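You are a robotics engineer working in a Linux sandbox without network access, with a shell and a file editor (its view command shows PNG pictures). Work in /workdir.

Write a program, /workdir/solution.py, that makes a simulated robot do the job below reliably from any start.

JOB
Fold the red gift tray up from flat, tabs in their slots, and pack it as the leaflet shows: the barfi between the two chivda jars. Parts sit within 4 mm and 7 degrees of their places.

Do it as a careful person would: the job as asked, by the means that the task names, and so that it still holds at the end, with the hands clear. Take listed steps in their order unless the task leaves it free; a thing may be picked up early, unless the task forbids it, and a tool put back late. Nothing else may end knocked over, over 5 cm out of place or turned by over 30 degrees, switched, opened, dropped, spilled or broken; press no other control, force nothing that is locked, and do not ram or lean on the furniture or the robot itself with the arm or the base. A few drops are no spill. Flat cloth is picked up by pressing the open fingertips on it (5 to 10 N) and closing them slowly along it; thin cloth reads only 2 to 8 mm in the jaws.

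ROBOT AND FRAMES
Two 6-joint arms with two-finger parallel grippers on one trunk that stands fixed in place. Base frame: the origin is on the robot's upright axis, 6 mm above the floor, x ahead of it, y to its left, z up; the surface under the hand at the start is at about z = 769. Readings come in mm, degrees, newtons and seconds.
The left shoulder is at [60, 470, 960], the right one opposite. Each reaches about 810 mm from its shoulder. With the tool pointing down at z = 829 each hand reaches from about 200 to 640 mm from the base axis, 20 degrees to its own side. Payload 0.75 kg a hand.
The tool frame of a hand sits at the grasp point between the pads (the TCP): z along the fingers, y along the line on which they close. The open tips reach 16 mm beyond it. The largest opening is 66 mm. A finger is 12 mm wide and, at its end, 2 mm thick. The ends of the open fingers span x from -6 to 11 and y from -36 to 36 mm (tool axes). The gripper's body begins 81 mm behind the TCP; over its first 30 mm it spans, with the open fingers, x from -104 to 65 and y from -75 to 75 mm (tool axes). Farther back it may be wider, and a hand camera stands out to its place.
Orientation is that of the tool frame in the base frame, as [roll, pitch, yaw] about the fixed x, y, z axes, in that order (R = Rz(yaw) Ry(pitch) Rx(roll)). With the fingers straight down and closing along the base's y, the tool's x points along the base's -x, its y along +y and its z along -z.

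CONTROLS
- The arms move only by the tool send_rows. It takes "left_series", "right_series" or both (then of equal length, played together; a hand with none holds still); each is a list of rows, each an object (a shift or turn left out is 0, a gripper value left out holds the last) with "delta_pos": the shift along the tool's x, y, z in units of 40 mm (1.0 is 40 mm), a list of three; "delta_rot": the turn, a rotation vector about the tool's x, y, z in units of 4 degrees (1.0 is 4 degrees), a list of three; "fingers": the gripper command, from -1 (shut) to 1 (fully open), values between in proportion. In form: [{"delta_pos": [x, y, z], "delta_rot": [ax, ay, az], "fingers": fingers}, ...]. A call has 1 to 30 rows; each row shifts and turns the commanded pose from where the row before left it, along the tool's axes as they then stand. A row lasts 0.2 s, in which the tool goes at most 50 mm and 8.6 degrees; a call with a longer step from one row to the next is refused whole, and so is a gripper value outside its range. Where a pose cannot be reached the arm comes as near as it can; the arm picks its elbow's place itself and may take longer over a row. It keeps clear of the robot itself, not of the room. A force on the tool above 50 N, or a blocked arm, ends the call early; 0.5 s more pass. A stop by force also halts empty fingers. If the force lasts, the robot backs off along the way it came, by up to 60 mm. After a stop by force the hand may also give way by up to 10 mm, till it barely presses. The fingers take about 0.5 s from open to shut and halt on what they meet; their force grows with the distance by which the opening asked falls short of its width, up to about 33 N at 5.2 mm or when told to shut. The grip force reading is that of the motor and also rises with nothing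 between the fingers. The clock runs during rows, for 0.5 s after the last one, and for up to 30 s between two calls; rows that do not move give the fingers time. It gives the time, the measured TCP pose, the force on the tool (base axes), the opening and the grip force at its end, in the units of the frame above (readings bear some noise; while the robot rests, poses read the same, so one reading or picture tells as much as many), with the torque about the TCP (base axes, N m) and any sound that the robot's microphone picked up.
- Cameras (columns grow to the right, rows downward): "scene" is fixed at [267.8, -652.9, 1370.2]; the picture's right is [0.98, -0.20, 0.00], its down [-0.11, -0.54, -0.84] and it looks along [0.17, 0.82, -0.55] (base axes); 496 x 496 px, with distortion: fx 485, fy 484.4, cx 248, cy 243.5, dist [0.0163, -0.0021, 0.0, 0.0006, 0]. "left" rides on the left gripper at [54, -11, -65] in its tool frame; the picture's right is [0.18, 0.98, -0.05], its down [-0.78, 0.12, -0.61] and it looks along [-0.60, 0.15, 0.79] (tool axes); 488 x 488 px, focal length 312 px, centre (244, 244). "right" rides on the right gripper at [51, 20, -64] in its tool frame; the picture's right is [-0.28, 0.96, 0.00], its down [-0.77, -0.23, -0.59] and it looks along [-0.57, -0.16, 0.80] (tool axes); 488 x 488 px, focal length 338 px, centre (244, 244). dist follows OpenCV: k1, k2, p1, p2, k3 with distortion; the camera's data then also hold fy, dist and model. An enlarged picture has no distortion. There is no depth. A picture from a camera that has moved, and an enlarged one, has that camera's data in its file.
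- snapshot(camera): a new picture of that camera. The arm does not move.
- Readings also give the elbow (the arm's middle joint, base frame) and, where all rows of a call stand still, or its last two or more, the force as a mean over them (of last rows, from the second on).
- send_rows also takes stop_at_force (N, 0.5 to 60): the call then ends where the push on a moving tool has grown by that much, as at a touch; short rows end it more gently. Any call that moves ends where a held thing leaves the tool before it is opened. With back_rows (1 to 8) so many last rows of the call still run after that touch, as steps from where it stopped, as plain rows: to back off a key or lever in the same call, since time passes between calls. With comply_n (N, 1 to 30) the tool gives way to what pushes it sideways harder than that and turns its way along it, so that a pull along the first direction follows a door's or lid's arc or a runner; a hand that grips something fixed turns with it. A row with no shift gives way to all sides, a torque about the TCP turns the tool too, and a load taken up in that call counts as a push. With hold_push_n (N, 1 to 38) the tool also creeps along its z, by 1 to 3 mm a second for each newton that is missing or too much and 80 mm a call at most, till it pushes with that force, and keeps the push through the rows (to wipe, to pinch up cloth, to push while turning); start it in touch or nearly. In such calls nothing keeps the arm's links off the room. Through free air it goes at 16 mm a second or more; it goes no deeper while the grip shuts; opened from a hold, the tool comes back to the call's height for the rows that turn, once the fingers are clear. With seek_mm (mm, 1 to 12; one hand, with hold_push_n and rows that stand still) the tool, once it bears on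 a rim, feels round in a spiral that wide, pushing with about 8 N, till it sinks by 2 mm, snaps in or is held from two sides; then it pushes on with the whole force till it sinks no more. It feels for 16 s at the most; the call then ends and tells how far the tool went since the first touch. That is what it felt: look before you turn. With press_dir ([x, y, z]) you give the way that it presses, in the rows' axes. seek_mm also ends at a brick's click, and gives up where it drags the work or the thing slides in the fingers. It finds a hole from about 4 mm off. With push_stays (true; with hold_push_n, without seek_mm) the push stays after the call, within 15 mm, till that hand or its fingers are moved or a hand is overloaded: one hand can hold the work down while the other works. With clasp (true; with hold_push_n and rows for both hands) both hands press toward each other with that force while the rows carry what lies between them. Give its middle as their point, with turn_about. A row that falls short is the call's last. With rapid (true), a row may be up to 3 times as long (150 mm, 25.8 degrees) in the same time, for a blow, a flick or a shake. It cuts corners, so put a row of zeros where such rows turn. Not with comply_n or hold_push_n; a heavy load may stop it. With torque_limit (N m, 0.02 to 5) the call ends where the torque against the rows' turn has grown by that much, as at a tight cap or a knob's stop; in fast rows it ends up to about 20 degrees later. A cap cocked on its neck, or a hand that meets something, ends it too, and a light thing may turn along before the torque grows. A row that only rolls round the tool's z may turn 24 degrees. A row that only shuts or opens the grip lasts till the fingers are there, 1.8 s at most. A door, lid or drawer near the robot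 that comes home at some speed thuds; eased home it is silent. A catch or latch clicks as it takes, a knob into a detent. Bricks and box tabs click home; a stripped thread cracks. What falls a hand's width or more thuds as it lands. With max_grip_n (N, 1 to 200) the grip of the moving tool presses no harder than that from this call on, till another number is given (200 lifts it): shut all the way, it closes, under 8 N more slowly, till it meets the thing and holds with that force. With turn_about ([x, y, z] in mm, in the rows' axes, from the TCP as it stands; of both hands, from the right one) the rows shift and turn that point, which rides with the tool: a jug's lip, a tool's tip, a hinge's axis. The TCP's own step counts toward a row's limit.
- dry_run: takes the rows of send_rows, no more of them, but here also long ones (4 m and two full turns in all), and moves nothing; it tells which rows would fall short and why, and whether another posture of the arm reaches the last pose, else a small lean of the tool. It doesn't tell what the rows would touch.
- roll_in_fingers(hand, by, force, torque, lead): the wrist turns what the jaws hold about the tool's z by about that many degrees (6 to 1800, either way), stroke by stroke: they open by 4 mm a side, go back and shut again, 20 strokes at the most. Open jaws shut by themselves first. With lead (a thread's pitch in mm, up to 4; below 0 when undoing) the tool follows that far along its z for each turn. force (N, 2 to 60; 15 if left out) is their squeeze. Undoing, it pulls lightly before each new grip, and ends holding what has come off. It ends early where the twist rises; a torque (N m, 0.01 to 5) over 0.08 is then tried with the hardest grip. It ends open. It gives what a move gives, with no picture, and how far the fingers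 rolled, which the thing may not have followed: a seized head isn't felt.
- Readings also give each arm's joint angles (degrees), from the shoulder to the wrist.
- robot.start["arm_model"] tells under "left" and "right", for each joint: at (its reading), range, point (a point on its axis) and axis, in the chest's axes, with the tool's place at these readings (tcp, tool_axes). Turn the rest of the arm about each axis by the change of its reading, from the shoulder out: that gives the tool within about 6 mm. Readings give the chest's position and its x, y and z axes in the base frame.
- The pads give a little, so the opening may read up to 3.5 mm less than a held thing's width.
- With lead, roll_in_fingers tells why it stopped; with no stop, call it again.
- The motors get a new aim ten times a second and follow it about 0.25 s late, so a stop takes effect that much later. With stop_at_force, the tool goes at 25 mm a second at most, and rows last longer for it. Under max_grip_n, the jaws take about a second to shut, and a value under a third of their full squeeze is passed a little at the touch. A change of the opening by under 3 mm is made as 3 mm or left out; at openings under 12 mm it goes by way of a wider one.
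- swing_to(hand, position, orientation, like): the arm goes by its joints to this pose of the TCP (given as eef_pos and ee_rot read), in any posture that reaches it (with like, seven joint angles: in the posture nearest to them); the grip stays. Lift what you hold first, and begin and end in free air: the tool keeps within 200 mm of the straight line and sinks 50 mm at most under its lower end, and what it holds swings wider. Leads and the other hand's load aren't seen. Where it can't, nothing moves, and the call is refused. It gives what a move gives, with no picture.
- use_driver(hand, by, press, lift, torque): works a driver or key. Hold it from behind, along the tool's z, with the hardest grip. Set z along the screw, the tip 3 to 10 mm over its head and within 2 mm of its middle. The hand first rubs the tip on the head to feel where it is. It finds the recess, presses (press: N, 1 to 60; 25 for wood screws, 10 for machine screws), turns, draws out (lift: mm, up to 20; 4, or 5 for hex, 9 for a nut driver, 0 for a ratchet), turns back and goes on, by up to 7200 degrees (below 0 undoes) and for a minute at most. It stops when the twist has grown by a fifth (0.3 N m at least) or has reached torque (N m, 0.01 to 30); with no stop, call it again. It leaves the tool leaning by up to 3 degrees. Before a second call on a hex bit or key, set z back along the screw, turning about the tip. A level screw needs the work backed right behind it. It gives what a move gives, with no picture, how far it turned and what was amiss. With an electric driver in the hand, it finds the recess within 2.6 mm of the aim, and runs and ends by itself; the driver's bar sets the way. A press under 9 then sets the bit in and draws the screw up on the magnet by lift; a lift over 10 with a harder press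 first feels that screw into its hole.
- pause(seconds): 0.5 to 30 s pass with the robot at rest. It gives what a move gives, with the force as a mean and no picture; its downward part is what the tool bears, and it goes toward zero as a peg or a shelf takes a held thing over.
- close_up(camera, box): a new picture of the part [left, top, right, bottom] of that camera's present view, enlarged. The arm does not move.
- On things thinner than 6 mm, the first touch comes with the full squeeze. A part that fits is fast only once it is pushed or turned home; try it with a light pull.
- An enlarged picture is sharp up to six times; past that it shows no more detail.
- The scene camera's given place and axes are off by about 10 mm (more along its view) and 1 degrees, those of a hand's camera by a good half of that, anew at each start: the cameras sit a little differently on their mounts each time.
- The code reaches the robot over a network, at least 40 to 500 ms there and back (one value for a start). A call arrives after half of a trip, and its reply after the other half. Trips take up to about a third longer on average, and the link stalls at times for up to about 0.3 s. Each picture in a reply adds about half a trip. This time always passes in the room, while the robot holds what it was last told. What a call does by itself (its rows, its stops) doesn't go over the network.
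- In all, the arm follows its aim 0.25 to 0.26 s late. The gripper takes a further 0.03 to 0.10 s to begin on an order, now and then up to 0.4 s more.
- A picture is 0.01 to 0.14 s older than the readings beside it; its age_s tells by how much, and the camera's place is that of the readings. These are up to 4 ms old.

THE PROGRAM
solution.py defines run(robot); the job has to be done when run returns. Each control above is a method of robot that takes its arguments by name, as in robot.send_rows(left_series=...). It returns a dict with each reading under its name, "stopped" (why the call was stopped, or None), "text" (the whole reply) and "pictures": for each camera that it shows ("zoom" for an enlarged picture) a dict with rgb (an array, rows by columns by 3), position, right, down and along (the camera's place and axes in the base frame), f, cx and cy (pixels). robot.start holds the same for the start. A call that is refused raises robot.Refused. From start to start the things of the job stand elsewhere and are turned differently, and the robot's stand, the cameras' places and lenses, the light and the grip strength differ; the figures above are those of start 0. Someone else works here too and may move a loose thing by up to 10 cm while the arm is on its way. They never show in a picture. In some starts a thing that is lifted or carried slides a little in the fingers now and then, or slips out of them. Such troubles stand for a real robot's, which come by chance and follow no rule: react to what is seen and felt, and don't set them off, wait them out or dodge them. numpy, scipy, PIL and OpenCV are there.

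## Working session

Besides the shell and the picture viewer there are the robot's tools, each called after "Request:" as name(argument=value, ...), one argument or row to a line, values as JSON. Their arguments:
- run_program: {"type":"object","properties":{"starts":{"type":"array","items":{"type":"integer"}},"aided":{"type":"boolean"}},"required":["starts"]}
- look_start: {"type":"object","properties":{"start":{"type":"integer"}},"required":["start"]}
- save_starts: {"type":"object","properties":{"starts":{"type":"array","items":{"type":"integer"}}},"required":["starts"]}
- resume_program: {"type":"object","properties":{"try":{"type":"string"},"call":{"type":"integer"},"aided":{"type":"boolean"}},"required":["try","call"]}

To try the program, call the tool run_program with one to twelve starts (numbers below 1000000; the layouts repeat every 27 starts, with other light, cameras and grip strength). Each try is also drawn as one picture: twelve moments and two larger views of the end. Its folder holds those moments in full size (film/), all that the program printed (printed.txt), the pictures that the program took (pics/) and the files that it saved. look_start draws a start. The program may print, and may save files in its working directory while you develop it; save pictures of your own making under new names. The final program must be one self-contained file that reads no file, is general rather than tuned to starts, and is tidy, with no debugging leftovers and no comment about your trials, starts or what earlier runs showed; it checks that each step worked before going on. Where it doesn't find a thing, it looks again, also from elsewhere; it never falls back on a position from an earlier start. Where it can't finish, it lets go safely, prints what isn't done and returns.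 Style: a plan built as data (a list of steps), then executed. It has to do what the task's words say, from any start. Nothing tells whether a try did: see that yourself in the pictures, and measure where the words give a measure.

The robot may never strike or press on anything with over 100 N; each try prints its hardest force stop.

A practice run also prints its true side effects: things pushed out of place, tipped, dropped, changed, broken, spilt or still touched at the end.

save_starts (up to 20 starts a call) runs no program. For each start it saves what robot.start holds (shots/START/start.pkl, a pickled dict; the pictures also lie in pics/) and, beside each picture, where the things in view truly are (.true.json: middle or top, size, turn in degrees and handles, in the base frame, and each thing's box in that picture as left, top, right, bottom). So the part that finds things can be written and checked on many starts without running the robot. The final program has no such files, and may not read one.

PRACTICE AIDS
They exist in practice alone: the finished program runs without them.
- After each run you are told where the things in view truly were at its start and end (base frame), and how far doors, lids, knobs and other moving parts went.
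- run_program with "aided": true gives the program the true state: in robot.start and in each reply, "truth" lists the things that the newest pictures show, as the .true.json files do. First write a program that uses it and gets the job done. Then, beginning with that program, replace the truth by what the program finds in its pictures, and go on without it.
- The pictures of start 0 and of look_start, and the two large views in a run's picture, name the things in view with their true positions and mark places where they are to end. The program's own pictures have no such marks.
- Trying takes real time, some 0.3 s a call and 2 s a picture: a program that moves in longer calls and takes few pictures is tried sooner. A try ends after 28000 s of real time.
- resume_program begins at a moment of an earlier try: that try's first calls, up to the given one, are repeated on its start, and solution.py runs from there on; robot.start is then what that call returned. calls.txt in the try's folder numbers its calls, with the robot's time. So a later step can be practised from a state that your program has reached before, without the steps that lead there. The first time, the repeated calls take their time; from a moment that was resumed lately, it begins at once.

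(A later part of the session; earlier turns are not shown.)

```bash
cd /workdir && cat src/g_end.py src/h_move.py
```

```text
CLOSED = {**dict.fromkeys(ENDS[1] + [EARS[1, 1], EARS[1, -1]], 90), **dict.fromkeys(WALLS.values(), 89)}
RAISED = dict(zip(ENDS[1], (44, 3, 45)))
CAUGHT = dict(zip(ENDS[1], (13, 2, 55)))
SPRUNG = dict(zip(ENDS[1] + [EARS[1, 1], EARS[1, -1]], (50, 35, 75, 82, 82)))


def flap_stands(cell):
    return cell.tray.angles[ENDS[1][0]] > 27


def holding_pose(arm, tray, stretch=0.98):
    """Where the right hand presses the far end down while the left one folds; None if it does not reach."""
    x, z, leans = (-98, HEIGHT, (50, 55, 45, 60)) if tray.angles[ENDS[-1][0]] > 60 else (-122, CARD, (35, 40, 45, 50, 30))
    for lean in leans:
        T = tray.place @ at_tip(turn(Y, -lean) @ facing(-Z, Y), (x, 0, z + 5.5 * ray(lean)[1]))
        if arm.reaches(backed_off(T), raised(T, 10), T, stretch=stretch):
            return T
    return None


def backed_off(T):
    return raised(T @ pose(None, -50 * Z), 60)


def hold_down(cell):
    arm, T = cell.right, holding_pose(cell.right, cell.tray)
    if T is None:
        raise Trouble("the tray is out of the right hand's reach")
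    arm.swing(backed_off(T))
    arm.go((raised(T, 14), 50))
    glance(cell, cell.hand_view(cell.left))
    arm.trim()
    arm.go((T, 50), (T, 50, -6 * Z), step=6)
    along, touched = cell.tray.place[:3, 0], arm.tip()
    arm.go((T, 50, 3 * along - 30 * Z), wait=1)
    down = (30 + np.clip(27 - arm.reading("force")[2], 0, 8)) * Z
    # On a closed end it also pushes along the tray, until that begins to slide; else lifting the flap would tip the tray up.
    for push in range(6, 20, 4) if cell.tray.closed(-1) and not flap_stands(cell) else [3]:
        arm.go((T, 50, push * along - down), wait=1)
        if (arm.tip() - touched) @ along > 1:
            break
    cell.held_down = True


def hold_back(cell):
    """Let the hand that holds the tray down also draw it back a little."""
    arm = cell.right
    arm.go((arm.aim, 50, arm.push * Z - 4 * cell.tray.place[:3, 0]))
    if (arm.aim - arm.now())[2, 3] > 20:
        raise Trouble("the hand that holds the tray down has slid off")


def let_up(cell):
    arm, T = cell.right, cell.right.aim
    cell.held_down = False
    arm.go(raised(T, 14), backed_off(T))
    cell.park(arm)


def ear_pose(tray, side, flip, angle, wall=90):
    """The pose in which the fingers hold an ear from above, with it and its wall folded so far."""
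    along = turn(X, wall) @ turn(-Y, angle) @ X
    grasp = (EAR_CREASE, HALF_WIDTH, CARD / 2) + turn(X, wall) @ (0, 27, 0) + 50 * along
    return tray.place @ at_tip(facing(-Z, flip * turn(Z, -side * angle) @ Y), grasp * (1, side, 1))


def ear_flip(cell, tray, side, stretch=0.98):
    def poses(flip):
        held = [ear_pose(tray, side, flip, angle) for angle in (-15, 70, 147, 80)]
        return [raised(held[0], 90), *held, raised(held[-1], 70)]

    return easier_flip(cell.left, poses, stretch)


def fold_ear(cell, side):
    """Take an ear between the fingers and turn it about its crease, well past square, since it springs back."""
    arm, before, flip = cell.left, cell.tray, ear_flip(cell, cell.tray, side)
    if flip is None:
        raise Trouble("the ear is out of reach")
    rest = float(np.clip(before.angles[EARS[1, side]], -15, 90))
    first = ear_pose(before, side, flip, rest, before.angles[WALLS[side]])
    arm.swing(raised(first, 90))
    arm.go((raised(first, 42), OPEN), grip=200)
    arm.trim()
    arm.go(first, (ear_pose(before, side, flip, rest), 0), step=10, wait=3)
    arm.go(*[ear_pose(before, side, flip, a) for a in (*span(rest, 147, 6), 147, 147, *span(147, 92, 7))], swivel=7.5)
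    arm.grip(40)
    arm.go(raised(arm.aim, 70))
    cell.tray = before.bent({EARS[1, side]: 80, WALLS[side]: 81})
    survey(cell, before)


def on_flap(outer, top, inner, along):
    """A place on the inner wall, with the three creases of the end folded so far."""
    return (END_CREASES[0], CARD / 2) + WALL * ray(outer) + 7 * ray(outer + top) + along * ray(outer + top + inner)


def behind(at, tip, width, lean=-47.0, **force):
    """The waypoint with the outer finger's tip at a place."""
    return at(tip - width * ray(lean), lean, width, **force)


def end_plane(cell):
    way = roll_way(cell, cell.tray)
    if way is None:
        raise Trouble("the end flap is out of reach")
    return Plane(cell.tray, 0, 0, 0, way[0]), way


def raise_flap(cell):
    """Take the end flap by its edge, bend its inner wall well over, and stand it up against the ears. It springs back half way."""
    def held(angles, along=43, width=0):
        lean = min(sum(angles) - 90, most)
        return at(on_flap(*angles, along) - width / 2 * ray(lean), lean, width)

    arm, before, (at, _) = cell.left, cell.tray, end_plane(cell)
    outer, top, inner = np.maximum(before.angles[ENDS[1]], 0)
    taken, rest = (outer, top, max(inner, 43 - outer - top)), (48, 3, 45)
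    stages = [taken, (outer + 5, 15, 105 - outer), (45, 10, 80), (72, 5, 55), (93, 0, 33)]
    for most in (45, 38, 31, 25, 19):
        if arm.reaches(*[held(stage)[0] for stage in stages]):
            break
    lean = sum(taken) - 90
    outside, under = (np.maximum(on_flap(outer, top, inner - 24, along), CARD) for along in (77, 50))
    arm.swing(behind(at, outside + (0, 80), 46, lean)[0])
    arm.go(behind(at, outside + (0, 11), 46, lean), step=12, grip=200)
    arm.trim()
    arm.go(behind(at, outside, 46, lean), behind(at, under, 46, lean, press=2), held(taken, width=10), held(taken), step=4, wait=3)
    arm.go(*[held(angles) for a, b in zip(stages, stages[1:]) for angles in np.linspace(a, b, 9)], wait=2)
    brief(cell, 'upright %d' % most)  # DEV
    arm.go(*[held(angles) for angles in np.linspace(stages[-1], rest, 7)], held(rest, width=36), wait=2)
    arm.go(held(rest, 100, 36))
    cell.tray = before.bent(RAISED)
    if before.closed(-1):
        let_up(cell)
    survey(cell, before.bent(CAUGHT), before, shift=15)


def stand_flap(cell):
    """A flap can catch under the corners of the ears. Folded anew, they then come to rest higher up on it and let it pass."""
    if cell.tray.angles[ENDS[1][0]] > 7:
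        for side in WALLS:
            fold_ear(cell, side)
    raise_flap(cell)


def curl(arm, at, outer):
    """Push the outer wall upright with one fingertip, while the other bends the inner wall over the ears as far as it gives."""
    tips = [(END_CREASES[0], CARD / 2) + np.interp(a, (65, 90), (48, 38)) * ray(a) + CARD / 2 * ray(a - 90) for a in (outer, *span(outer, 88, 6))]
    arm.swing(behind(at, (235, 110), 56)[0])
    arm.go(behind(at, (230, 54), 56), step=12, grip=200)
    arm.trim()
    arm.go(*[behind(at, tip, 56) for tip in (tips[0] + (25, 0), *tips)], behind(at, tips[-1], 56, press=4, toward=225), step=7)
    for height, width, lean in ((37, 57, -33), (38, 53, -20), (37, 46, -10), (33, 38, -6)):
        arm.go(behind(at, (110, height), width, lean, press=8, toward=225), step=5, swivel=3, wait=1)
        if (arm.now() - arm.aim)[2, 3] > 3.5:
            break


def on_wedge(at, width, squeeze=0.0):
    """The waypoint in which jaws this wide sit evenly on the wedge that the two walls of an end make."""
    lean = -math.degrees(math.asin((width - 9) / 94))
    return behind(at, (110.3, 20), width, lean, press=np.interp(width, (15, 40), (4, 12)), squeeze=squeeze)


def forked(tray, way, inner, outer, lean=16.0, push=6.0, press=0.0):
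    """The waypoint with the two fingertips at these points of the tray, and the hand leaning inward."""
    flip, side = way
    inner, outer = np.multiply((inner, outer), (1, side, 1))
    across, down = unit(outer - inner), turn(Y, -lean) @ -Z
    width, R = np.linalg.norm(outer - inner), facing(down - (down @ across) * across, flip * across)
    return tray.place @ at_tip(R, inner, -flip, width), width, tray.place[:3, :3] @ (push, 0, -press)


def climb_stroke(tray, way):
    """The waypoints in which one fingertip keeps the inner wall tucked in, while the other climbs round onto the rim."""
    return [forked(tray, way, *row) for row in (((100, 0, 23), (148, 0, 23), 0), ((97, 2, 30), (141, 38, 41), 7), ((95, 4, 37), (122, 48, 70), 13),
                                                ((94, 4, 39), (114, 49, 82), 16, 9), ((94, 4, 39), (99, 48, 80), 16, 9))]


def roll_way(cell, tray, stretch=0.98):
    """The way round in which the left hand can close the end, and the side to which it then turns; None if there is none."""
    def poses(flip):
        rolling = (225, 115, -47, 46), (225, 36, -47, 46), (210, 30, -47, 0), (160, 100, -15, 0), (95, 112, 19, 0), (200, 150, -47, 52), (62, 70, -38, 62)
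        return [Plane(tray, 0, 0, 0, flip).pose(tip, lean, width) for *tip, lean, width in rolling] + [w[0] for w in climb_stroke(tray, (flip, side))[::2]]

    for side in (-1, 1):
        flip = easier_flip(cell.left, poses, stretch)
        if flip:
            return flip, side
    return None


def double_over(arm, at):
    """Squeeze the two walls of a curled end together, each time drawing the ears a little further down between them."""
    for _ in range(28):
        arm.go(on_wedge(at, min(arm.opening() + 4, OPEN - 4)), wait=2)
        arm.go(on_wedge(at, arm.opening(), OPEN), step=2, wait=8)
        if arm.opening() < 13:
            break
    if not 5 < arm.opening() < 22:
        raise Trouble("the end did not double over")


def seat(cell, way):
    """Push the inner wall in with one fingertip and press the rim with the other until the tabs click, and then once more."""
    def tips():
        return [apply(inv(cell.tray.place), arm.tip(finger)) for finger in (-way[0], way[0])]

    def astride(push, press=0):
        return forked(cell.tray, way, (wall, 4, 37 if press else 39), (wall + ahead, 47, 67 if press else 74), push=push, press=press)

    arm, clicks, wall, ahead = cell.left, cell.link.clicks, 95.0, 3.0
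    for push in (15, 19, 19, 22, 15):
        latched = cell.link.clicks > clicks
        push = 6 if latched else push
        arm.go(astride(push), swivel=2, wait=2)
        wall, ahead = tips()[0][0], ahead + 6 - (tips()[1] - tips()[0])[0]
        arm.go(astride(push), astride(push, 8), swivel=2, wait=1)
        for press in range(22, 53, 5):
            arm.go(astride(push, press), wait=1)
            if tips()[1][2] < HEIGHT - 8:
                raise Trouble("the finger has missed the rim")
            if np.linalg.norm(arm.reading("force")) > 38:
                break
        brief(cell, 'seat %d %d' % (push, press))  # DEV
        if latched:
            break
    arm.go(astride(0), forked(cell.tray, way, (wall - 12, 4, 44), (wall - 8, 47, 80), push=0))
    arm.rise(70)


def roll_end(cell):
    arm, before, (at, way) = cell.left, cell.tray, end_plane(cell)
    with arm.sliding():
        curl(arm, at, min(before.angles[ENDS[1][0]], 55))
        brief(cell, 'curled')  # DEV
        cell.tray = before.bent(SPRUNG)
        double_over(arm, at)
        brief(cell, 'doubled')  # DEV
        cell.tray.place = before.place @ pose(None, (apply(inv(before.place), arm.tip())[0] - 104) * X)
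        hold_back(cell)
        arm.go(*climb_stroke(cell.tray, way), step=6, swivel=5)
        brief(cell, 'climbed')  # DEV
        seat(cell, way)
    let_up(cell)
    survey(cell, before.bent(CLOSED), before)


# ---------------------------------------------------------------- moving the tray

# Limits on an arm's stretch and on the room round the tray. The first leave room to drift; the last are for a crowded table.
MARGINS = ((0.94, 14), (0.96, 8), (0.972, 2), (0.972, -10))
FOLLOWS = 0.92  # the share of their way that the tray goes with fingertips pressed on it


def suits_wall(cell, tray, stretch, side):
    stages = (tray, tray.bent({WALLS[side]: 45}))
    return all(pinch_spot(cell, tray, *wall_pinch(stage, side)[1:], stretch) for stage in stages)


def suits_end(cell, tray, stretch):
    for_hand = apply(tray.place, [(300, 60, 0), (300, -60, 0), (380, 60, 0), (380, -60, 0), (150, -135, 0), (70, -125, 0)])
    return (tray.place[1, 0] > 0.5 and cell.map.room(for_hand, True).min() > (0.98 - stretch) * 300 - 5
            and holding_pose(cell.right, tray, stretch) is not None and roll_way(cell, tray, stretch)
            and all(ear_flip(cell, tray, side, stretch) for side in WALLS)
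            and pinch_spot(cell, tray, INNER_CREASE, 40, stretch))


def route(cell, handle, suits, turns):
    """The places through which the tray can slide, held at a point of it, to the nearest one that suits."""
    tray, pivot = cell.tray, cell.tray.at(*handle)
    shifts = np.stack(np.meshgrid(np.arange(-300, 301, 15.0), np.arange(-450, 451, 15.0), 0, indexing="ij"), -1)
    rotations = np.array([turn(Z, a) for a in turns])

    def room(points, overhang):
        hull = cv2.convexHull(np.float32(points[:, :2]))[:, 0]
        rim = np.vstack([np.linspace(a, b, int(np.linalg.norm(b - a) / 50) + 1, False) for a, b in zip(hull, np.roll(hull, 1, 0))])
        return np.min([cell.map.room(pivot + shifts + rotations @ ((*p, pivot[2]) - pivot), overhang) for p in rim], axis=0)

    def place(index):
        return pose(None, shifts[index[0], index[1], 0]) @ about(pivot, Z, turns[index[2]]) @ tray.place

    held = [[cell.left.reaches(pose(cell.left.leaning(p, 0), p), stretch=0.96) for p in row] for row in pivot + shifts[:, :, 0]]
    spare = np.minimum(room(tray.corners(), True), room(apply(tray.place, FLOOR[0]), False) + 25)
    toll = (np.maximum(0, 25 - spare) / 3) ** 2 + 200 * ~np.array(held)[..., None]
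    steps = np.linalg.norm((np.indices((3, 3, 3)).T - 1) * (15, 15, 20), axis=-1).T
    cost, start = np.full(toll.shape, 1e6), tuple(np.array(toll.shape) // 2)
    cost[start] = 0
    for _ in range(90):
        cost = np.minimum(cost, grey_erosion(cost, structure=-steps, mode="nearest") + toll)
    for stretch, least in MARGINS:
        options = np.argwhere((spare > least) & np.array(held)[..., None] & (cost < 4000))
        for index in options[np.argsort(cost[tuple(options.T)])]:
            if suits(cell, Tray(place(index), tray.angles), stretch):
                path, padded = [index], np.pad(cost, 1, constant_values=1e6)
                while tuple(path[-1]) != start:
                    i, j, k = path[-1]
                    around = padded[i:i + 3, j:j + 3, k:k + 3] + np.where(steps, steps, 1e6)
                    path.append(path[-1] - 1 + np.unravel_index(np.argmin(around), around.shape))
                return [place(index) for index in path[::-1]]
    raise Trouble("there is no place for the tray within reach")


def drag(cell, suits):
    """Press two fingertips on the floor of the tray and draw it to a place that suits."""
    arm = cell.left
    handle = min(((x, y, CARD) for x in (-40, 0, 40) for y in (-20, 0, 20)), key=lambda p: np.linalg.norm(cell.tray.at(*p) - arm.chain.shoulder))
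    places = route(cell, handle, suits, [0])
    point = cell.tray.at(*handle)
    hovers = [raised(at_tip(arm.leaning(point, lean), point), HOVER) for lean in range(0, 45, 5)]
    hover = next((T for T in hovers if arm.reaches(T)), hovers[-1])
    approach(cell, hover)
    path = [at_tip(hover[:3, :3], point + (apply(place, handle) - point) / FOLLOWS) for place in places]
    arm.go((raised(path[0], 12), 60))
    press = 14
    arm.go((path[0], 60), (path[0], 60, -press * Z), step=6)
    for S, T in zip(path, path[1:]):
        arm.go((T, 60, 4 * unit(T[:3, 3] - S[:3, 3]) - press * Z), step=10)
        press = np.clip(press + 0.6 * (18 - arm.reading("force")[2]), 2, 24)
    before, moved = cell.tray, FOLLOWS * (arm.now() - path[0])[:3, 3] * (1, 1, 0)
    arm.go(raised(arm.now(), 8))
    arm.rise(HOVER)
    cell.tray = Tray(pose(None, moved) @ before.place, before.angles)
    survey(cell, *[Tray(blend(before.place, cell.tray.place, t), before.angles) for t in np.arange(0, 1, 0.125)], shift=20)


def slide(cell, suits):
    """Take a standing wall between the fingers, and slide and turn the tray toward a place that suits."""
    arm, before = cell.left, cell.tray
    middle = apply(inv(before.place), before.corners())[:, 0].mean()
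    side = min(WALLS, key=lambda side: np.linalg.norm(before.at(middle, side * HALF_WIDTH) - arm.chain.shoulder))
    places = route(cell, (middle, side * HALF_WIDTH, 55), suits, np.arange(-240, 241, 10))

    def held(place, flip):
        return place @ at_tip(facing(-Z, flip * Y), (middle, side * HALF_WIDTH, 38))

    def reached(flip):
        return next((n for n in range(len(places), 0, -1) if arm.reaches(*[held(place, flip) for place in places[:n]])), 0)

    flip = max((1, -1), key=reached)
    places = places[:reached(flip)]
    if len(places) < 2:
        raise Trouble("the tray's wall is out of reach")
    above = held(before.place @ pose(None, 8 * side * Y), flip)
    approach(cell, arm.drawn_in(raised(above, 90)))
    arm.go((raised(above, 38), OPEN), grip=20)
    arm.trim()
    arm.go((above, OPEN), (held(before.place, flip), 30), (held(before.place, flip), 0), step=10, wait=4)
    arm.go(*[raised(held(place, flip), 3) for place in places], step=16, wait=1, grip=200)
    cell.tray = Tray(places[-1], before.angles)
    arm.go(held(places[-1], flip), (held(places[-1], flip), 40), wait=2)
    arm.rise(90)
    survey(cell, shift=15)
```

```bash
cd /workdir && cat src/i_item.py src/j_pack.py
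```

```text
# ---------------------------------------------------------------- the sweets

BOARD = 10.5  # thickness of the board on which they wait
RING = np.array([(*ray(a), 0) for a in range(0, 360, 10)])


class Item:
    """A thing to be packed; place is the pose of the middle of its base, and turns are those that leave it the same."""

    def __init__(self, place):
        self.place = place

    def like(self, place):
        """Its place, turned as nearly as can be like another."""
        return min((self.place @ level(0, 0, 0, yaw) for yaw in self.turns), key=lambda turned: gap(turned, place)[1])


class Barfi(Item):
    name, width, height, squeeze = "barfi", 45.0, 32.0, 6
    hull = np.array([(x, y, z) for x in (-45, 45) for y in (-22.5, 22.5) for z in (0, 32)])
    turns = (0, 180)
    holds = [((x, 0, 16), tilt) for x in (0, -14, 14, -28, 28) for tilt in (0, -10, 10, -20, 20)]

    def distance(self, points):
        p = apply(inv(self.place), points)
        return np.maximum((np.abs(p[..., :2]) - self.hull[-1, :2]).max(-1), p[..., 2] - self.height)


class Jar(Item):
    name, width, height, squeeze = "jar", 52.0, 51.0, 12
    hull = np.vstack([26 * RING, 26 * RING + 51 * Z])
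    turns = range(0, 360, 15)
    holds = [((0, 0, 31), 0)]

    def distance(self, points):
        p = points - self.place[:3, 3]
        return np.maximum(np.linalg.norm(p[..., :2], axis=-1) - self.width / 2, p[..., 2] - self.height)


def sight_jars(view, floors):
    """The jars that stand in a view. They are told by their round edges, since a lid may glare white."""
    smooth = cv2.GaussianBlur(np.float32(view.rgb), (0, 0), 1.0)
    dy, dx = np.gradient(np.log(smooth + 25), axis=(0, 1))
    edges = ((dx + 1j * dy) ** 2).sum(2) / ((dx ** 2 + dy ** 2).sum(2) + 0.04 ** 2)
    yellow, free = np.float32(tint(view.rgb, "yellow")[1]), np.float32(view.free)

    def score(spots):
        near = (view.camera[:3, 3] - spots) @ RING.T > Jar.width / 2
        total = seen = whole = 0
        for radius, z, weight in ((25.7, 49.7, 1.0 * ~near), (24.7, 50.7, 0.4 * near), (26, 39, 0.4 * near), (24.8, 1, 0.4 * near)):
            pixels = view.project(spots[:, None] + radius * RING + z * Z)
            along = (np.roll(pixels, 1, 1) - np.roll(pixels, -1, 1)) @ (1, 1j) + 1e-9
            shown = weight * sample(free, pixels)
            total = total - (shown * (sample(edges, pixels) * along.conj() / along).real).sum(1)
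            seen, whole = seen + shown.sum(1), whole + weight.sum(1)
        return total / np.maximum(seen, 0.6 * whole)

    def share(picture, spot, *rings):
        return sample(picture, view.project(spot + np.vstack([radius * RING + z * Z for radius, z in rings]))).mean()

    lit = (yellow > 0) | (smooth[..., 0] > min(235, 1.15 * np.median(smooth[..., 0]))) & (smooth[..., 1] > 0.75 * smooth[..., 0])
    lids = 3 * np.argwhere((lit & (np.abs(edges) < 0.3))[::3, ::3])[:, ::-1]
    rough, jars = score(view.on_plane(lids, floors.middle + Jar.height) - Jar.height * Z), []
    fine = np.array([(x, y, -Jar.height) for x in np.arange(-4, 4.1, 0.4) for y in np.arange(-4, 4.1, 0.4)])
    while len(jars) < 2 and rough.max(initial=0) > 0.35:
        lid = lids[None, np.argmax(rough)]
        spots = np.vstack([view.on_plane(lid, z + Jar.height) + fine for z in floors.heights])
        scores = score(spots) - floors.surprise(spots)
        spot = spots[np.argmax(scores)]
        side_hidden = unit(view.camera[:3, 3] - spot)[2] > 0.93
        needed = 0.55 if share(yellow, spot, (24, 45), (22, 25)) > 0.1 else 0.75 if side_hidden else 1
        found = scores.max() > needed and share(free * (~lit | (np.abs(edges) > 0.75)), spot, (5, 51), (12, 51), (18, 51)) < 0.2
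        DEBUG.append((scores.max(), found))  # DEV
        if found:
            jars.append(Jar(pose(None, spot)))
        rough[np.linalg.norm(lids - lid, axis=1) < (35 if found else 10) * view.scale(spot)] = 0
    return jars


DEBUG = []  # DEV


def sight_barfi(view, floors):
    """The barfi, as a list, if it lies in a view. It is told by the white frame on its purple top."""
    corners = np.array([(41.2, 18.8, 32), (-41.2, 18.8, 32), (-41.2, -18.8, 32), (41.2, -18.8, 32)])
    frame = np.vstack([np.linspace(a, b, n, False) for a, b, n in zip(corners, np.roll(corners, -1, 0), (16, 10, 16, 10))])
    green, free = np.float32(view.rgb[..., 1]), np.float32(view.free)
    green = cv2.GaussianBlur(np.log((green + 25) / (310 - green)), (0, 0), 0.5)
    glare = np.float32(cv2.erode(view.rgb, np.ones((5, 5))).min(2) > 215)
    shifts = np.array([(x, y, -Barfi.height) for x in range(-40, 41, 2) for y in range(-40, 41, 2) if math.hypot(x, y) < 41])

    def score(spots, yaw):
        pixels = view.project(spots[..., None, :] + frame @ turn(Z, yaw).T)
        shown = sample(free, pixels)
        return (shown * np.tanh(4 * sample(lines + 0.1 * glare, pixels))).sum(-1) / np.maximum(shown.sum(-1), 0.7 * len(frame))

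    for patch in view.patches("purple")[:3]:
        spots = view.on_plane(np.argwhere(patch).mean(0)[None, ::-1], floors.middle + Barfi.height) + shifts
        mm = view.scale(spots.mean(0) + Barfi.height * Z)
        if patch.sum() < 500 * mm ** 2:
            continue
        box = np.ones([2 * int(1.5 * mm) + 3] * 2)
        thin = cv2.morphologyEx(green, cv2.MORPH_TOPHAT, box) * cv2.dilate(np.uint8(view.strength + glare > 0.02) | patch, box)
        lines = cv2.GaussianBlur(thin, (0, 0), 1.3 * mm)
        rough = np.array([score(spots, yaw) for yaw in range(0, 180, 4)])
        step, i = np.unravel_index(np.argmax(rough), rough.shape)
        top = view.project(spots[None, i] + Barfi.height * Z)
        lines = cv2.GaussianBlur(thin, (0, 0), 0.8 * mm + 0.2)
        starts = [np.r_[view.on_plane(top, z + Barfi.height)[0, :2], z, 4 * step] for z in floors.heights]
        x, cost = min((descend(lambda x: floors.surprise(x[:3]) - score(x[:3], x[3]), x, (1, 1, 0, 1.5)) for x in starts), key=lambda f: f[1])
        DEBUG.append((-cost, 2))  # DEV
        if cost < -0.55:
            return [Barfi(level(*x))]
    return []


class Floors:
    """The heights at which a thing may stand: on the table, in the tray or on the board."""

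    def __init__(self, cell):
        self.cell, self.heights, self.middle = cell, cell.table + np.array([0, CARD, BOARD]), cell.table + BOARD / 2

    def surprise(self, spots):
        """How much better a thing has to fit if it does not stand at the height that is expected there."""
        inside = self.cell.tray.holds(spots)
        expected = self.heights[np.where(inside, 1, np.where(self.cell.map.room(spots) > 0, 0, 2))]
        return (np.abs(spots[..., 2] - expected) > 1) * np.where(inside, 0.5, 0.06)


def notice(cell, view):
    """Bring what is known of the sweets up to date with a view."""
    floors = Floors(cell)
    seen = sight_barfi(view, floors) + sight_jars(view, floors)

    def outdated(item):
        in_sight = sample(np.float32(view.free), view.project(apply(item.place, item.hull))).mean() > 0.9
        hidden = cell.tray.holds(item.place[:3, 3]) and unit(view.camera[:3, 3] - item.place[:3, 3])[2] < 0.8
        return in_sight and not hidden or any(type(new) is type(item) is Barfi or gap(new.place, item.place)[0] < 35 for new in seen)

    cell.items = seen + [item for item in cell.items if not outdated(item)]
    return seen


# ---------------------------------------------------------------- packing

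HOMES = [Barfi(level(0, 0, CARD, 90)), Jar(level(61.1, 0, CARD, 0)), Jar(level(-61.1, 0, CARD, 0))]  # in the tray's axes
LEEWAY = 3.3  # of the 4 mm allowed; the rest is for the error of measurement
# The edges of the two fingers when shut, in the tool's axes.
FINGERS = np.array([(3 + x * (6 + 0.22 * d), y * (1 + out * d), 16 - d) for d in range(0, 75, 9) for x in (-1, 0, 1) for y in (-1, 1) for out in (0.08, 0.42)])


def clearance(cell, arm, T, item):
    """How far the hand, open round an item, stays from the other items, the tray and the table."""
    fingers = FINGERS + np.sign(FINGERS[:, 1:2]) * (item.width / 2 + 7) * Y
    body = np.vstack([HAND, (*arm.mount()[:3, 3], 15)])
    points, radii = apply(T, np.vstack([body[:, :3], fingers])), np.r_[body[:, 3], np.zeros(len(fingers))]
    things = [cell.tray] + [other for other in cell.items if other is not item]
    return min((points[:len(body), 2] - body[:, 3]).min() - cell.table - BOARD, *((thing.distance(points) - radii).min() for thing in things))


def grasps(item, most_lean):
    """Poses of the tool in an item's axes, each with how awkward it is, the easiest first."""
    options = [(abs(lean) + 0.3 * max(0, -lean) + 2.5 * abs(tilt) + 1.5 * abs(point[0]),
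                at_tip(turn(Z, yaw) @ turn(X, tilt) @ turn(Y, lean) @ facing(-Z, Y), point))
               for point, tilt in item.holds for yaw in item.turns for lean in range(-most_lean, most_lean + 1, 5) if abs(tilt) <= most_lean / 2]
    return sorted(options, key=lambda option: option[0])


def before_grasp(T, back, aside=0.0):
    return T @ pose(None, (aside + max(0, back - 45) / 3, 0, -back))


def carry_path(cell, item, start, goal):
    """The places through which an item goes to a goal: low over the table if nothing is in its way."""
    things = [cell.tray] + [other for other in cell.items if other is not item]
    for height in (BOARD + 16, HEIGHT + 16):
        path = [raised(P, cell.table + height - P[2, 3]) for t in np.linspace(0, 1, 9) for P in [blend(start, goal, t)]]
        room = [min(thing.distance(apply(P, item.hull)).min() for thing in things) for P in path]
        if min(room) > min(25, room[0] - 1, room[-1] - 1):
            break
    return [start, *path, goal]


def plan_carry(cell, arm, item, goals, options):
    """The best of these grasps with which an arm can take an item to one of the goals, and that goal; None if there is none."""
    best, plan = np.inf, None
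    for cost, grasp in options:
        T = item.place @ grasp
        cost += 15 * sum(max(gap(T, failed)) < 25 for failed in cell.failed_grasps)
        if cost >= best or not arm.reaches(before_grasp(T, 90), T, stretch=0.975):
            continue
        room = clearance(cell, arm, T, item)
        for rank, goal in enumerate(goals * int(room > 7.5)):
            swung = turn(Z, heading(goal[:3, 3] - arm.chain.shoulder) - heading(T[:3, 3] - arm.chain.shoulder)) @ item.place[:3, :3]
            for place in sorted((goal @ level(0, 0, 0, yaw) for yaw in item.turns), key=lambda P: -np.trace(P[:3, :3].T @ swung))[:12]:
                total = cost + rank + gap(item.place, place)[1] / 30 + abs(arm.solve(T)[5]) / 60
                if total < best and arm.reaches(place @ grasp, stretch=0.975):
                    least = min(room, clearance(cell, arm, place @ grasp, item))
                    total += 3 * max(0, 14 - least)
                    if least > 7.5 and total < best and arm.reaches(*[P @ grasp for P in carry_path(cell, item, item.place, place)], stretch=0.975):
                        best, plan = total, (grasp, place)
    return plan


def close_in(cell, arm, item, grasp):
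    """Bring a hand near an item in two stages, with a look after each. Gives the item as seen; None if it is not there."""
    if arm.opening() < OPEN - 4:
        arm.grip(OPEN)
    aside = np.clip(apply(inv(grasp), item.hull)[:, 0].max() - 38, 0, 20)  # keeps all of the item in the picture
    for move, back, allowed in ((arm.swing, 90, 14), (arm.go, 45, 5)):
        move(before_grasp(item.place @ grasp, back, aside))
        seen = [new for new in notice(cell, cell.hand_view(arm)) if type(new) is type(item) and max(gap(new.like(item.place), item.place)) < allowed]
        if not seen:
            print('   lost', item.name)  # DEV
            cell.items = [other for other in cell.items if other is not item]
            cell.failed_grasps.append(item.place @ grasp)
            arm.go(before_grasp(item.place @ grasp, 90))
            return None
        seen[0].place, item = seen[0].like(item.place), seen[0]
    return item


def pick_up(cell, arm, item, grasp):
    """Shut the fingers on an item, and give the grasp that they truly have."""
    T = item.place @ grasp
    arm.go(before_grasp(T, 45), (before_grasp(T, 30), item.width + 14), step=8, grip=item.squeeze)
    arm.trim()
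    cell.items.remove(item)
    if arm.lower(T):
        arm.grip(0, wait=7)
        if abs(arm.opening() - item.width) < 7:
            return grasp @ pose(None, (inv(T) @ arm.now())[:3, 3] * (1, 0, 1))
    cell.failed_grasps.append(T)
    raise Trouble(f"the fingers did not get round the {item.name}")


def set_down(cell, arm, item, grasp, goal):
    """Take the item in a hand to a goal and let it go there; tell whether the goal was free."""
    path = [P @ grasp for P in carry_path(cell, item, arm.aim @ inv(grasp), goal)]
    arm.go(path[1], step=12)
    arm.bias = np.zeros(3)
    arm.go(*path[2:-1], step=30, swivel=8)
    if not arm.lower(raised(path[-1], 12)):
        return False
    if cell.tray.holds(goal[:3, 3]):
        arm.settle(raised(path[-1], 4))
    arm.go(raised(path[-1], -1.5), step=4)
    if arm.opening() < item.width - 9:
        raise Trouble(f"the {item.name} has slipped out")
    cell.items.append(type(item)(goal))
    arm.grip(item.width + 14, wait=3)
    arm.go(before_grasp(arm.aim, 45), step=12)
    arm.rise(50)
    return True


def carry(cell, arm, item, grasp, goal):
    """Take an item to a goal. If it turns out to have been moved, only its new place is noted."""
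    cell.make_way(arm)
    item = close_in(cell, arm, item, grasp)
    if item:
        grasp = pick_up(cell, arm, item, grasp)
        if not set_down(cell, arm, item, grasp, goal):
            set_down(cell, arm, item, grasp, item.place)
            raise Trouble(f"something is in the {item.name}'s way")


def free_spots(cell, tray, items):
    """Places on the bare table from which the left hand can take a thing straight up, the nearest to the right arm first."""
    spots = np.array([(x, y, cell.table) for x in range(270, 560, 15) for y in range(-120, 400, 15)])
    spots = spots[(cell.map.room(spots) > 55) & ~tray.holds(spots) & np.all([thing.distance(spots) > 68 for thing in (tray, *items)], axis=0)]
    spots = [p for p in spots if cell.left.stretch(at_tip(facing(-Z, Y), p + 120 * Z)) < 0.955]
    return sorted(spots, key=lambda p: np.linalg.norm(p - cell.right.chain.shoulder))


def suits_packing(cell, tray, stretch):
    def poses(flip):
        return [raised(tray.place @ home.place @ at_tip(facing(-Z, flip * Y), 30 * Z), up) for up in (0, 90)]

    for home in HOMES:
        if not easier_flip(cell.left, poses, stretch - 0.02):
            return False
    near = [p for p in free_spots(cell, tray, ()) if np.linalg.norm((p - cell.right.chain.shoulder)[:2]) < 720 * stretch]
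    return len(near) > 3


def set_aside(cell, arm, item):
    """Put an item on a free spot of the table, and tell whether that could be tried."""
    spots = free_spots(cell, cell.tray, cell.items)[:16:3]
    goals = [level(*p, heading(p - arm.chain.shoulder) + yaw) for p in spots for yaw in ((0,) if type(item) is Jar else (0, 45, -45))]
    plan = plan_carry(cell, arm, item, goals, grasps(item, 55))
    if plan:
        carry(cell, arm, item, *plan)
    return bool(plan)


def put_home(cell, item, home):
    plan = plan_carry(cell, cell.left, item, [cell.tray.place @ home.place], grasps(item, 15))
    if plan:
        carry(cell, cell.left, item, *plan)
        cell.placings.append(home)
        inspect(cell)
    return bool(plan)


def inspect(cell):
    """See the finished tray and what is in it in one picture: from straight above, and from aside if something is missing."""
    expected = sum(cell.tray.holds(item.place[:3, 3]) for item in cell.items)
    cell.make_way(cell.left)
    for slant in (0, 15, -15):
        view = view_along(cell, 0, 310, slant)
        look(cell, view)
        cell.tray = centred(view, cell.tray)
        if sum(cell.tray.holds(item.place[:3, 3]) for item in notice(cell, view)) >= expected:
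            return
    raise Trouble("not all that was put into the tray is seen in it")


def search(cell, found):
    """Look for the sweets, from one place after another, until found() holds."""
    cell.park_both()
    for x, y in ((470, -190), (400, 100), (450, 380)):
        if not found():
            notice(cell, cell.scene_view([(x + dx, y + dy, cell.table + 30) for dx in (-200, 200) for dy in (-170, 170)]))
    for x, y in ((430, -170), (560, -170), (400, 30), (430, -330), (400, 200), (400, 380)):
        arm = cell.right if y < 100 else cell.left
        if not found():
            cell.make_way(arm)
            if overlook(arm, np.array([x, y, cell.table + 40]), 340):
                notice(cell, cell.hand_view(arm))
    if not found():
        raise Trouble("not all of the sweets were found")


def offset(cell, item, home):
    """By how many millimetres and degrees an item is off a place in the tray."""
    place = cell.tray.place @ home.place
    distance, angle = gap(item.like(place), place)
    return distance, angle * (type(item) is Barfi)


def is_home(cell, home, within=LEEWAY):
    return any(type(item) is type(home) and np.all(np.less(offset(cell, item, home), (within, 1.7 * within))) for item in cell.items)


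def is_well_placed(cell, home):
    """An item is to begin with some of its leeway to spare, though less is asked of it with each try."""
    return is_home(cell, home, min(LEEWAY, 1.8 + 0.25 * cell.placings.count(home)))


def pack(cell, home):
    """Make one move toward having an item at this place in the tray."""
    def candidates():
        return [item for item in cell.items if type(item) is type(home)
                and not any(other is not home and type(other) is type(item) and offset(cell, item, other)[0] < 30 for other in HOMES)]

    if not candidates():
        return search(cell, candidates)
    item = min(candidates(), key=lambda item: offset(cell, item, home)[0] + 1000 * ~cell.tray.holds(item.place[:3, 3]))
    if put_home(cell, item, home):
        return
    in_the_way = sorted((other for other in cell.items if gap(other.place, item.place)[0] < 130), key=lambda other: gap(other.place, item.place)[0])
    if not any(set_aside(cell, arm, other) for other in in_the_way for arm in (cell.right, cell.left)):
        raise Trouble(f"the {item.name} is out of reach")
```

```bash
cd /workdir && cat src/k_plan.py src/dev.py exp/e8.py; cat v3.py ed.py res.py; ls runs/090_start36 runs/090_start36/film; python3 v3.py 90 36 49 60 65 110 121 126
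```

```text
# ---------------------------------------------------------------- the plan

# A step is done again and again, as often as it has tries, until its check holds. What it needs is seen to first.
Step = namedtuple("Step", "name done do tries needs", defaults=(1, ()))


def within_reach(suits, move):
    return Step("bring the tray within reach", lambda cell: cell.held_down or suits(cell, cell.tray, 0.975), partial(move, suits=suits))


def wall_step(name, side, angle):
    return Step(name, lambda cell: cell.tray.angles[WALLS[side]] > angle,
                lambda cell: pinch_up(cell, WALLS[side], *wall_pinch(cell.tray, side)), 12,
                [within_reach(partial(suits_wall, side=side), drag)])


def ear_step(side):
    return Step("fold an ear in", lambda cell: cell.tray.angles[EARS[1, side]] > 65, partial(fold_ear, side=side))


def end_step(name):
    crease = Step("crease the inner wall", lambda cell: cell.tray.angles[ENDS[1][1:]].sum() > 11 or cell.held_down,
                  lambda cell: pinch_up(cell, ENDS[1][2], 61, INNER_CREASE, 40))
    hold = Step("hold the tray down", lambda cell: cell.held_down, hold_down)
    stand = Step("stand the end flap up", flap_stands, stand_flap)
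    return Step(name, lambda cell: cell.tray.closed(1), roll_end, 24, [within_reach(suits_end, slide), crease, hold, ear_step(1), ear_step(-1), stand])


def face_other_end(cell):
    cell.tray = cell.tray.reversed()


def packing_steps():
    steps, kept = [], []
    for name, home in zip(("put the barfi in the middle", "put a jar on one side", "put a jar on the other side"), HOMES):
        steps.append(Step(name, partial(is_well_placed, home=home), partial(pack, home=home), 16, list(kept)))
        kept.append(steps[-1]._replace(done=partial(is_home, home=home)))
    return steps + [Step("have all three in their places", lambda cell: all(step.done(cell) for step in kept), inspect, 10, kept)]


PLAN = [
    Step("find the flat tray and calibrate on it", lambda cell: cell.calibrated, get_ready, 4),
    wall_step("raise one long wall half way", -1, 52),
    wall_step("raise the other long wall", 1, 76),
    wall_step("raise the first long wall fully", -1, 76),
    end_step("close one end, tabs in their slots"),
    Step("turn to the other end", lambda cell: cell.tray.closed(-1), face_other_end),
    end_step("close the other end, tabs in their slots"),
    within_reach(suits_packing, slide)._replace(tries=4),
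    *packing_steps(),
]


def let_go(cell, arm):
    """Open a hand, after it has set down what it carries, and draw it up clear of the work."""
    if arm.reading("finger_force") > 2 and arm.opening() > 25:
        arm.lower(raised(arm.aim, min(0, cell.table + 15 - arm.tip()[2])))
    if arm.tip()[2] < cell.table + HOVER - 15:
        arm.go((arm.now(), min(OPEN, arm.opening() + 22)), wait=3, grip=200)
        arm.rise(cell.table + HOVER - arm.tip()[2])


def withdraw(cell):
    for arm in (cell.left, cell.right):
        with contextlib.suppress(Trouble):
            if cell.calibrated:
                let_go(cell, arm)
    cell.held_down = False
    for arm in (cell.right, cell.left, cell.right):
        with contextlib.suppress(Trouble):
            cell.park(arm)


def find_tray(cell):
    """Find the tray anew, wherever it has got to and however its flaps have sprung."""
    view, known = cell.scene_view(), cell.tray
    take_red(view, known)
    seen, expected = (view.on_plane(2 * np.argwhere(mask).mean(0)[None, ::-1], cell.table + 20)[0]
                      for mask in (view.coarse, view.drawn(known.solids(view.camera[:3, 3]))))
    guesses = [Tray(pose(None, seen - expected) @ known.place @ level(0, 0, 0, yaw), known.angles) for yaw in (0, -30, 30, -60, 60)]
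    view = cell.scene_view(np.vstack([guess.corners() for guess in guesses]))
    cell.tray = min((sight_tray(view, guess, shift=20, bend=0) for guess in guesses), key=lambda s: s[2])[0]
    if all(map(cell.tray.closed, ENDS)):
        return inspect(cell)
    changes = [{EARS[1, side]: 80} for side in WALLS] + [CAUGHT, RAISED, SPRUNG, CLOSED]
    survey(cell, *[cell.tray.bent(change) for change in changes if min(known.angles[:2]) > 60], shift=15, bend=20)


def carry_out(cell, step):
    """Work on a step, and tell whether it is done."""
    lost = False
    for _ in range(step.tries):
        try:
            if lost and cell.calibrated:
                find_tray(cell)
            lost = False
            if step.done(cell):
                return True
            doing = next((need for need in step.needs if not need.done(cell)), step)
            print('>', doing.name)  # DEV
            doing.do(cell)
        except Trouble as trouble:
            print(f"Trouble while trying to {step.name}: {trouble}.")
            where()  # DEV
            withdraw(cell)
            lost = True
    return not lost and step.done(cell)


def execute(cell, plan):
    left = list(plan)
    try:
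        while left and carry_out(cell, left[0]):
            left.pop(0)
    finally:
        withdraw(cell)
        print("Not done: " + "; ".join(step.name for step in left) + "." if left else "The tray is folded and packed.")


def run(robot):
    execute(Cell(robot), PLAN)


# ---- development harness
import pickle
np.set_printoptions(suppress=True,linewidth=200,precision=2)
LOG=[]; TRUTH={}; CELL=[]
def _note(r):
    if 'truth' in r and any(t['name']=='chivda jar' for t in r['truth']): TRUTH['jars']={'all':[t for t in r['truth'] if t['name']=='chivda jar']}
    for t in r.get('truth',[]): TRUTH[t['name'].replace('gift tray ','')]=t
_call=Link.call
def _logged(s,control,**kw):
    r=_call(s,control,**kw); _note(r); s.n=getattr(s,'n',0)+1
    if r.get('stopped'): print('  STOPPED',r['stopped'])
    if r.get('heard'): print('  HEARD',r['heard'])
    if control in('snapshot','close_up'):
        p=list(r['pictures'].values())[0]
        LOG.append(dict(n=s.n,cam=kw['camera'],pic={k:v for k,v in p.items() if k!='rgb'},last={k:v for k,v in s.last.items() if k not in('pictures','text','truth')},truth=dict(TRUTH),state=state(CELL[0]) if CELL else None))
    return r
Link.call=_logged
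def state(c):
    d={k:v for k,v in c.__dict__.items() if k not in('link','left','right','scene_picture','tray','map','last_view','placings')}
    d['items']=[(i.name,i.place) for i in c.items]
    d['tray']=c.tray and (c.tray.place,c.tray.angles)
    for a in (c.left,c.right): d[a.hand]={k:v for k,v in a.__dict__.items() if k not in('link','chain')}; d[a.hand]['chain']=dict(a.chain.__dict__)
    return pickle.dumps(d)
def finish():
    pickle.dump(LOG,open('log.pkl','wb')); pickle.dump(CELL[0].scene_picture,open('scene.pkl','wb')); pickle.dump({k:v for k,v in CELL[0].map.__dict__.items() if k!='grid'},open('map.pkl','wb')); print(' '*2500)

NAMES=['front wall','back wall','left front ear','left back ear','right front ear','right back ear']+[a+b for a in('left ','right ') for b in('outer wall','wall top','inner wall')]
def true_tray(truth,like):
    t=truth['gift tray']; T=Tray(level(*t['centre'][:2],t['centre'][2]-1.5,t['yaw']+180),[truth.get(n,{}).get('now',0) for n in NAMES])
    return T if T.place[:3,0]@like.place[:3,0]>0 else T.reversed()
def I(a): return ' '.join('%d'%round(x) for x in a)
def F1(a): return ' '.join('%.1f'%x for x in a)
def tell(c,tag=''):
    s='#%d t%.0f %s at %s | %s | ex %s'%(c.link.n,c.link.last['time_s'],tag,I([*c.tray.place[:2,3],heading(c.tray.place[:3,0])]),I(c.tray.angles),I(100*np.ravel(getattr(c,'explained',0))))
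    if 'gift tray' in TRUTH:
        T=true_tray(TRUTH,c.tray)
        if not hasattr(c,'W'): c.W=c.tray.place@inv(T.place)
        D=inv(c.W@T.place)@c.tray.place; s+=' || err %s | %s'%(F1([*D[:3,3],heading(D[:3,0])]),I(T.angles))
    print(s)
def show(c,a,tag=''):
    W=inv(c.tray.place)
    print('   #%d'%c.link.n,a.hand[0],tag,'tips',F1(apply(W,a.tip(-1))),'/',F1(apply(W,a.tip(1))),'err',F1(W[:3,:3]@(a.now()-a.aim)[:3,3]),'F',I(W[:3,:3]@a.reading('force')),'w',a.opening(),a.reading('finger_force'))
_look=look
def look(c,a,*o,**k):
    c.explained=[]
    try: _look(c,a,*o,**k)
    finally: tell(c,'look')
_go=Arm.go; VERB=[1]; WATCH=['settle','set_down','let_go']
def _shown(a,*p,**k):
    try: return _go(a,*p,**k)
    finally:
        import sys
        f=sys._getframe(1)
        if VERB[0] or f.f_code.co_name in WATCH: show(CELL[0],a,f.f_code.co_name)
Arm.go=_shown
RESUME=None
def begin(robot):
    if not RESUME:
        c=Cell(robot); CELL.append(c); return c
    import base64,zlib
    st,last,truth,n,sp,m=pickle.loads(zlib.decompress(base64.b85decode(RESUME))); TRUTH.update(truth)
    d=pickle.loads(st); c=Cell.__new__(Cell); c.link=Link(robot); c.link.last=last; c.link.n=n
    for h in SIDE:
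        a=Arm.__new__(Arm); a.parked=None; a.may_slide=False; a.__dict__.update(d.pop(h)); ch=Chain.__new__(Chain); ch.__dict__.update(a.chain); a.chain=ch; a.link=c.link; c.link.arms.append(a); a.may_slide=False; setattr(c,h,a)
    c.calibrated=True; c.failed_grasps=[]; c.placings=[]; c.__dict__.update(d); c.tray=Tray(*c.tray); c.items=[(Jar if k=='jar' else Barfi)(p) for k,p in d.get('items',[])]; c.scene_picture=sp; c.map=TableMap(); c.map.edges,c.map.looks=m['edges'],m['looks']; c.map.finish(m['blank']); CELL.append(c); return c
def run(robot):
    c=begin(robot)
    try: trial(c)
    except Exception as e:
        import traceback; print("FAIL",repr(e),[(f.name,f.lineno) for f in traceback.extract_tb(e.__traceback__)][1:])
    finish()
def where():
    import sys,traceback; print('   at #%d'%CELL[0].link.n,[(f.name,f.lineno) for f in traceback.extract_tb(sys.exc_info()[2]) if f.name[0] not in '_<'][1:])
PEEK=[1]
def peek(c):
    if PEEK[0]: c.scene_view(apply(c.tray.place,[(200,80,0),(200,-80,130),(0,80,130),(0,-80,0)]))
    if PEEK[0] and TRUTH: T=true_tray(TRUTH,c.tray); print('   #%d peek'%c.link.n,I(T.angles),F1((inv(c.tray.place)@c.W@T.place)[:3,3]))

_notice=notice
def notice(c,v):
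    DEBUG.clear(); seen=_notice(c,v); out=[]
    for it in seen:
        P=inv(c.tray.place)@it.place; ins=c.tray.holds(it.place[:3,3])
        s=it.name[0]+(' in '+F1(P[:2,3]) if ins else ' '+I([*it.place[:2,3],P[2,3]]))+(' y%.1f'%(heading((P if ins else it.place)[:3,0])%180) if it.name=='barfi' else '')
        tr=TRUTH.get('jars',{}).get('all',[]) if it.name=='jar' else [TRUTH[k] for k in('barfi pack',) if k in TRUTH]
        if tr and 'gift tray' in TRUTH:
            T=true_tray(TRUTH,c.tray); e=min((P[:2,3]-apply(inv(T.place),t['centre'])[:2] for t in tr),key=np.linalg.norm); s+=' (e %s)'%F1(e)
        out.append(s)
    print('#%d t%.0f seen'%(c.link.n,c.link.last['time_s']),' | '.join(out),'||',' '.join('%d%s'%(100*d[0],'-jb'[int(d[1])]) for d in DEBUG))
    return seen
def brief(c,tag):
    import io
    a=c.left; W=inv(c.tray.place)
    if not TRUTH: return show(c,a,tag)
    c.scene_view(apply(c.tray.place,[(200,80,0),(200,-80,130),(0,80,130),(0,-80,0)]))
    T=true_tray(TRUTH,c.tray)
    print('#%d'%c.link.n,tag,'|',I(T.angles[6:9]),'(',I(T.angles[:4]),') | tips',F1(apply(W,a.tip(-1))),'/',F1(apply(W,a.tip(1))),'F',I(W[:3,:3]@a.reading('force')),'w',a.opening(),a.reading('finger_force'),'tray',I((inv(c.tray.place)@c.W@T.place)[:3,3]))
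def trial(c):
    VERB[0]=0; PEEK[0]=0
    execute(c,PLAN)
"""v3.py run start n n ... : raw pictures (fK = film frame K)"""
from lib import *
r,s=map(int,sys.argv[1:3]); L={l['n']:l for l in load(r,s)}; F=sorted(glob.glob(f'runs/{r:03d}_start{s}/film/*'))
os.system("rm -f pics/m1.png"); ns=[n if n[0]=="f" else str(min(L,key=lambda k:abs(k-int(n)))) for n in sys.argv[3:]]
ims=[cv2.resize(cv2.imread(F[int(n[1:])] if n[0]=='f' else L[int(n)]['file']),(488,488)) for n in ns]
sheet(ims,min(len(ims),3 if len(ims)<7 else 4 if len(ims)<13 else 5),400 if len(ims)<7 else 320 if len(ims)<13 else 270); print(ns)
for n in ns:
    if n[0]!='f' and 'gift tray' in L[int(n)]['truth']: l=L[int(n)]; t=true_tray(l['truth'],cell_of(l).tray); print(n,I(t.angles),t.place[:3,3])
def sub(f,a,b):
    f='/workdir/src/'+f+'.py'; s=open(f).read(); assert s.count(a)==1,(f,s.count(a),a); open(f,'w').write(s.replace(a,b))
def between(f,a,b,new):
    """replace from a up to (not including) b; b=None: to the end"""
    f='/workdir/src/'+f+'.py'; s=open(f).read(); i=s.index(a); j=s.index(b,i+1) if b else len(s); open(f,'w').write(s[:i]+new+s[j:])
"""res.py RUN START N EXP : build solution.py that resumes at picture call N"""
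from lib import *
import base64,zlib,json
run,st,n=map(int,sys.argv[1:4]); l=entry(run,st,n); d=glob.glob(f'runs/{run:03d}_start{st}')[0]
sp=pickle.load(open(d+'/scene.pkl','rb')) if os.path.exists(d+'/scene.pkl') else pickle.load(open(f'shots/{st}/start.pkl','rb'))['pictures']['scene']
sp=dict(sp,rgb=sp['rgb']*0); m=pickle.load(open(d+'/map.pkl','rb'))
blob=base64.b85encode(zlib.compress(pickle.dumps((l['state'],l['last'],l['truth'],n,sp,{k:m[k] for k in('edges','looks','blank')})))).decode()
os.system('sh mk.sh '+sys.argv[4]); open('solution.py','a').write('\nRESUME=%r\n'%blob); print(d.split('/')[-1],n,len(blob))
runs/090_start36:
calls.txt
film
film.png
log.pkl
map.pkl
pics
printed.txt
scene.pkl
solution.py

runs/090_start36/film:
00_0s.png
01_23s.png
02_41s.png
03_64s.png
04_84s.png
05_103s.png
06_132s.png
07_159s.png
08_189s.png
09_229s.png
10_260s.png
11_301s.png
['49', '60', '65', '110', '121', '126']
49 0 0 0 0 0 0 0 0 0 0 0 0 [459.  233.  789.5]
60 0 0 1 -1 1 0 0 0 0 0 0 0 [396.  261.  793.5]
65 0 0 1 0 1 1 0 0 0 0 0 0 [396.  261.  789.5]
110 0 75 1 -1 1 -1 0 0 0 0 0 0 [381.  262.  789.5]
121 0 75 1 -1 1 -1 0 0 0 0 0 0 [459.  374.   -0.5]
126 0 75 1 -1 1 -1 0 0 0 0 0 0 [459.  374.   -0.5]
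```

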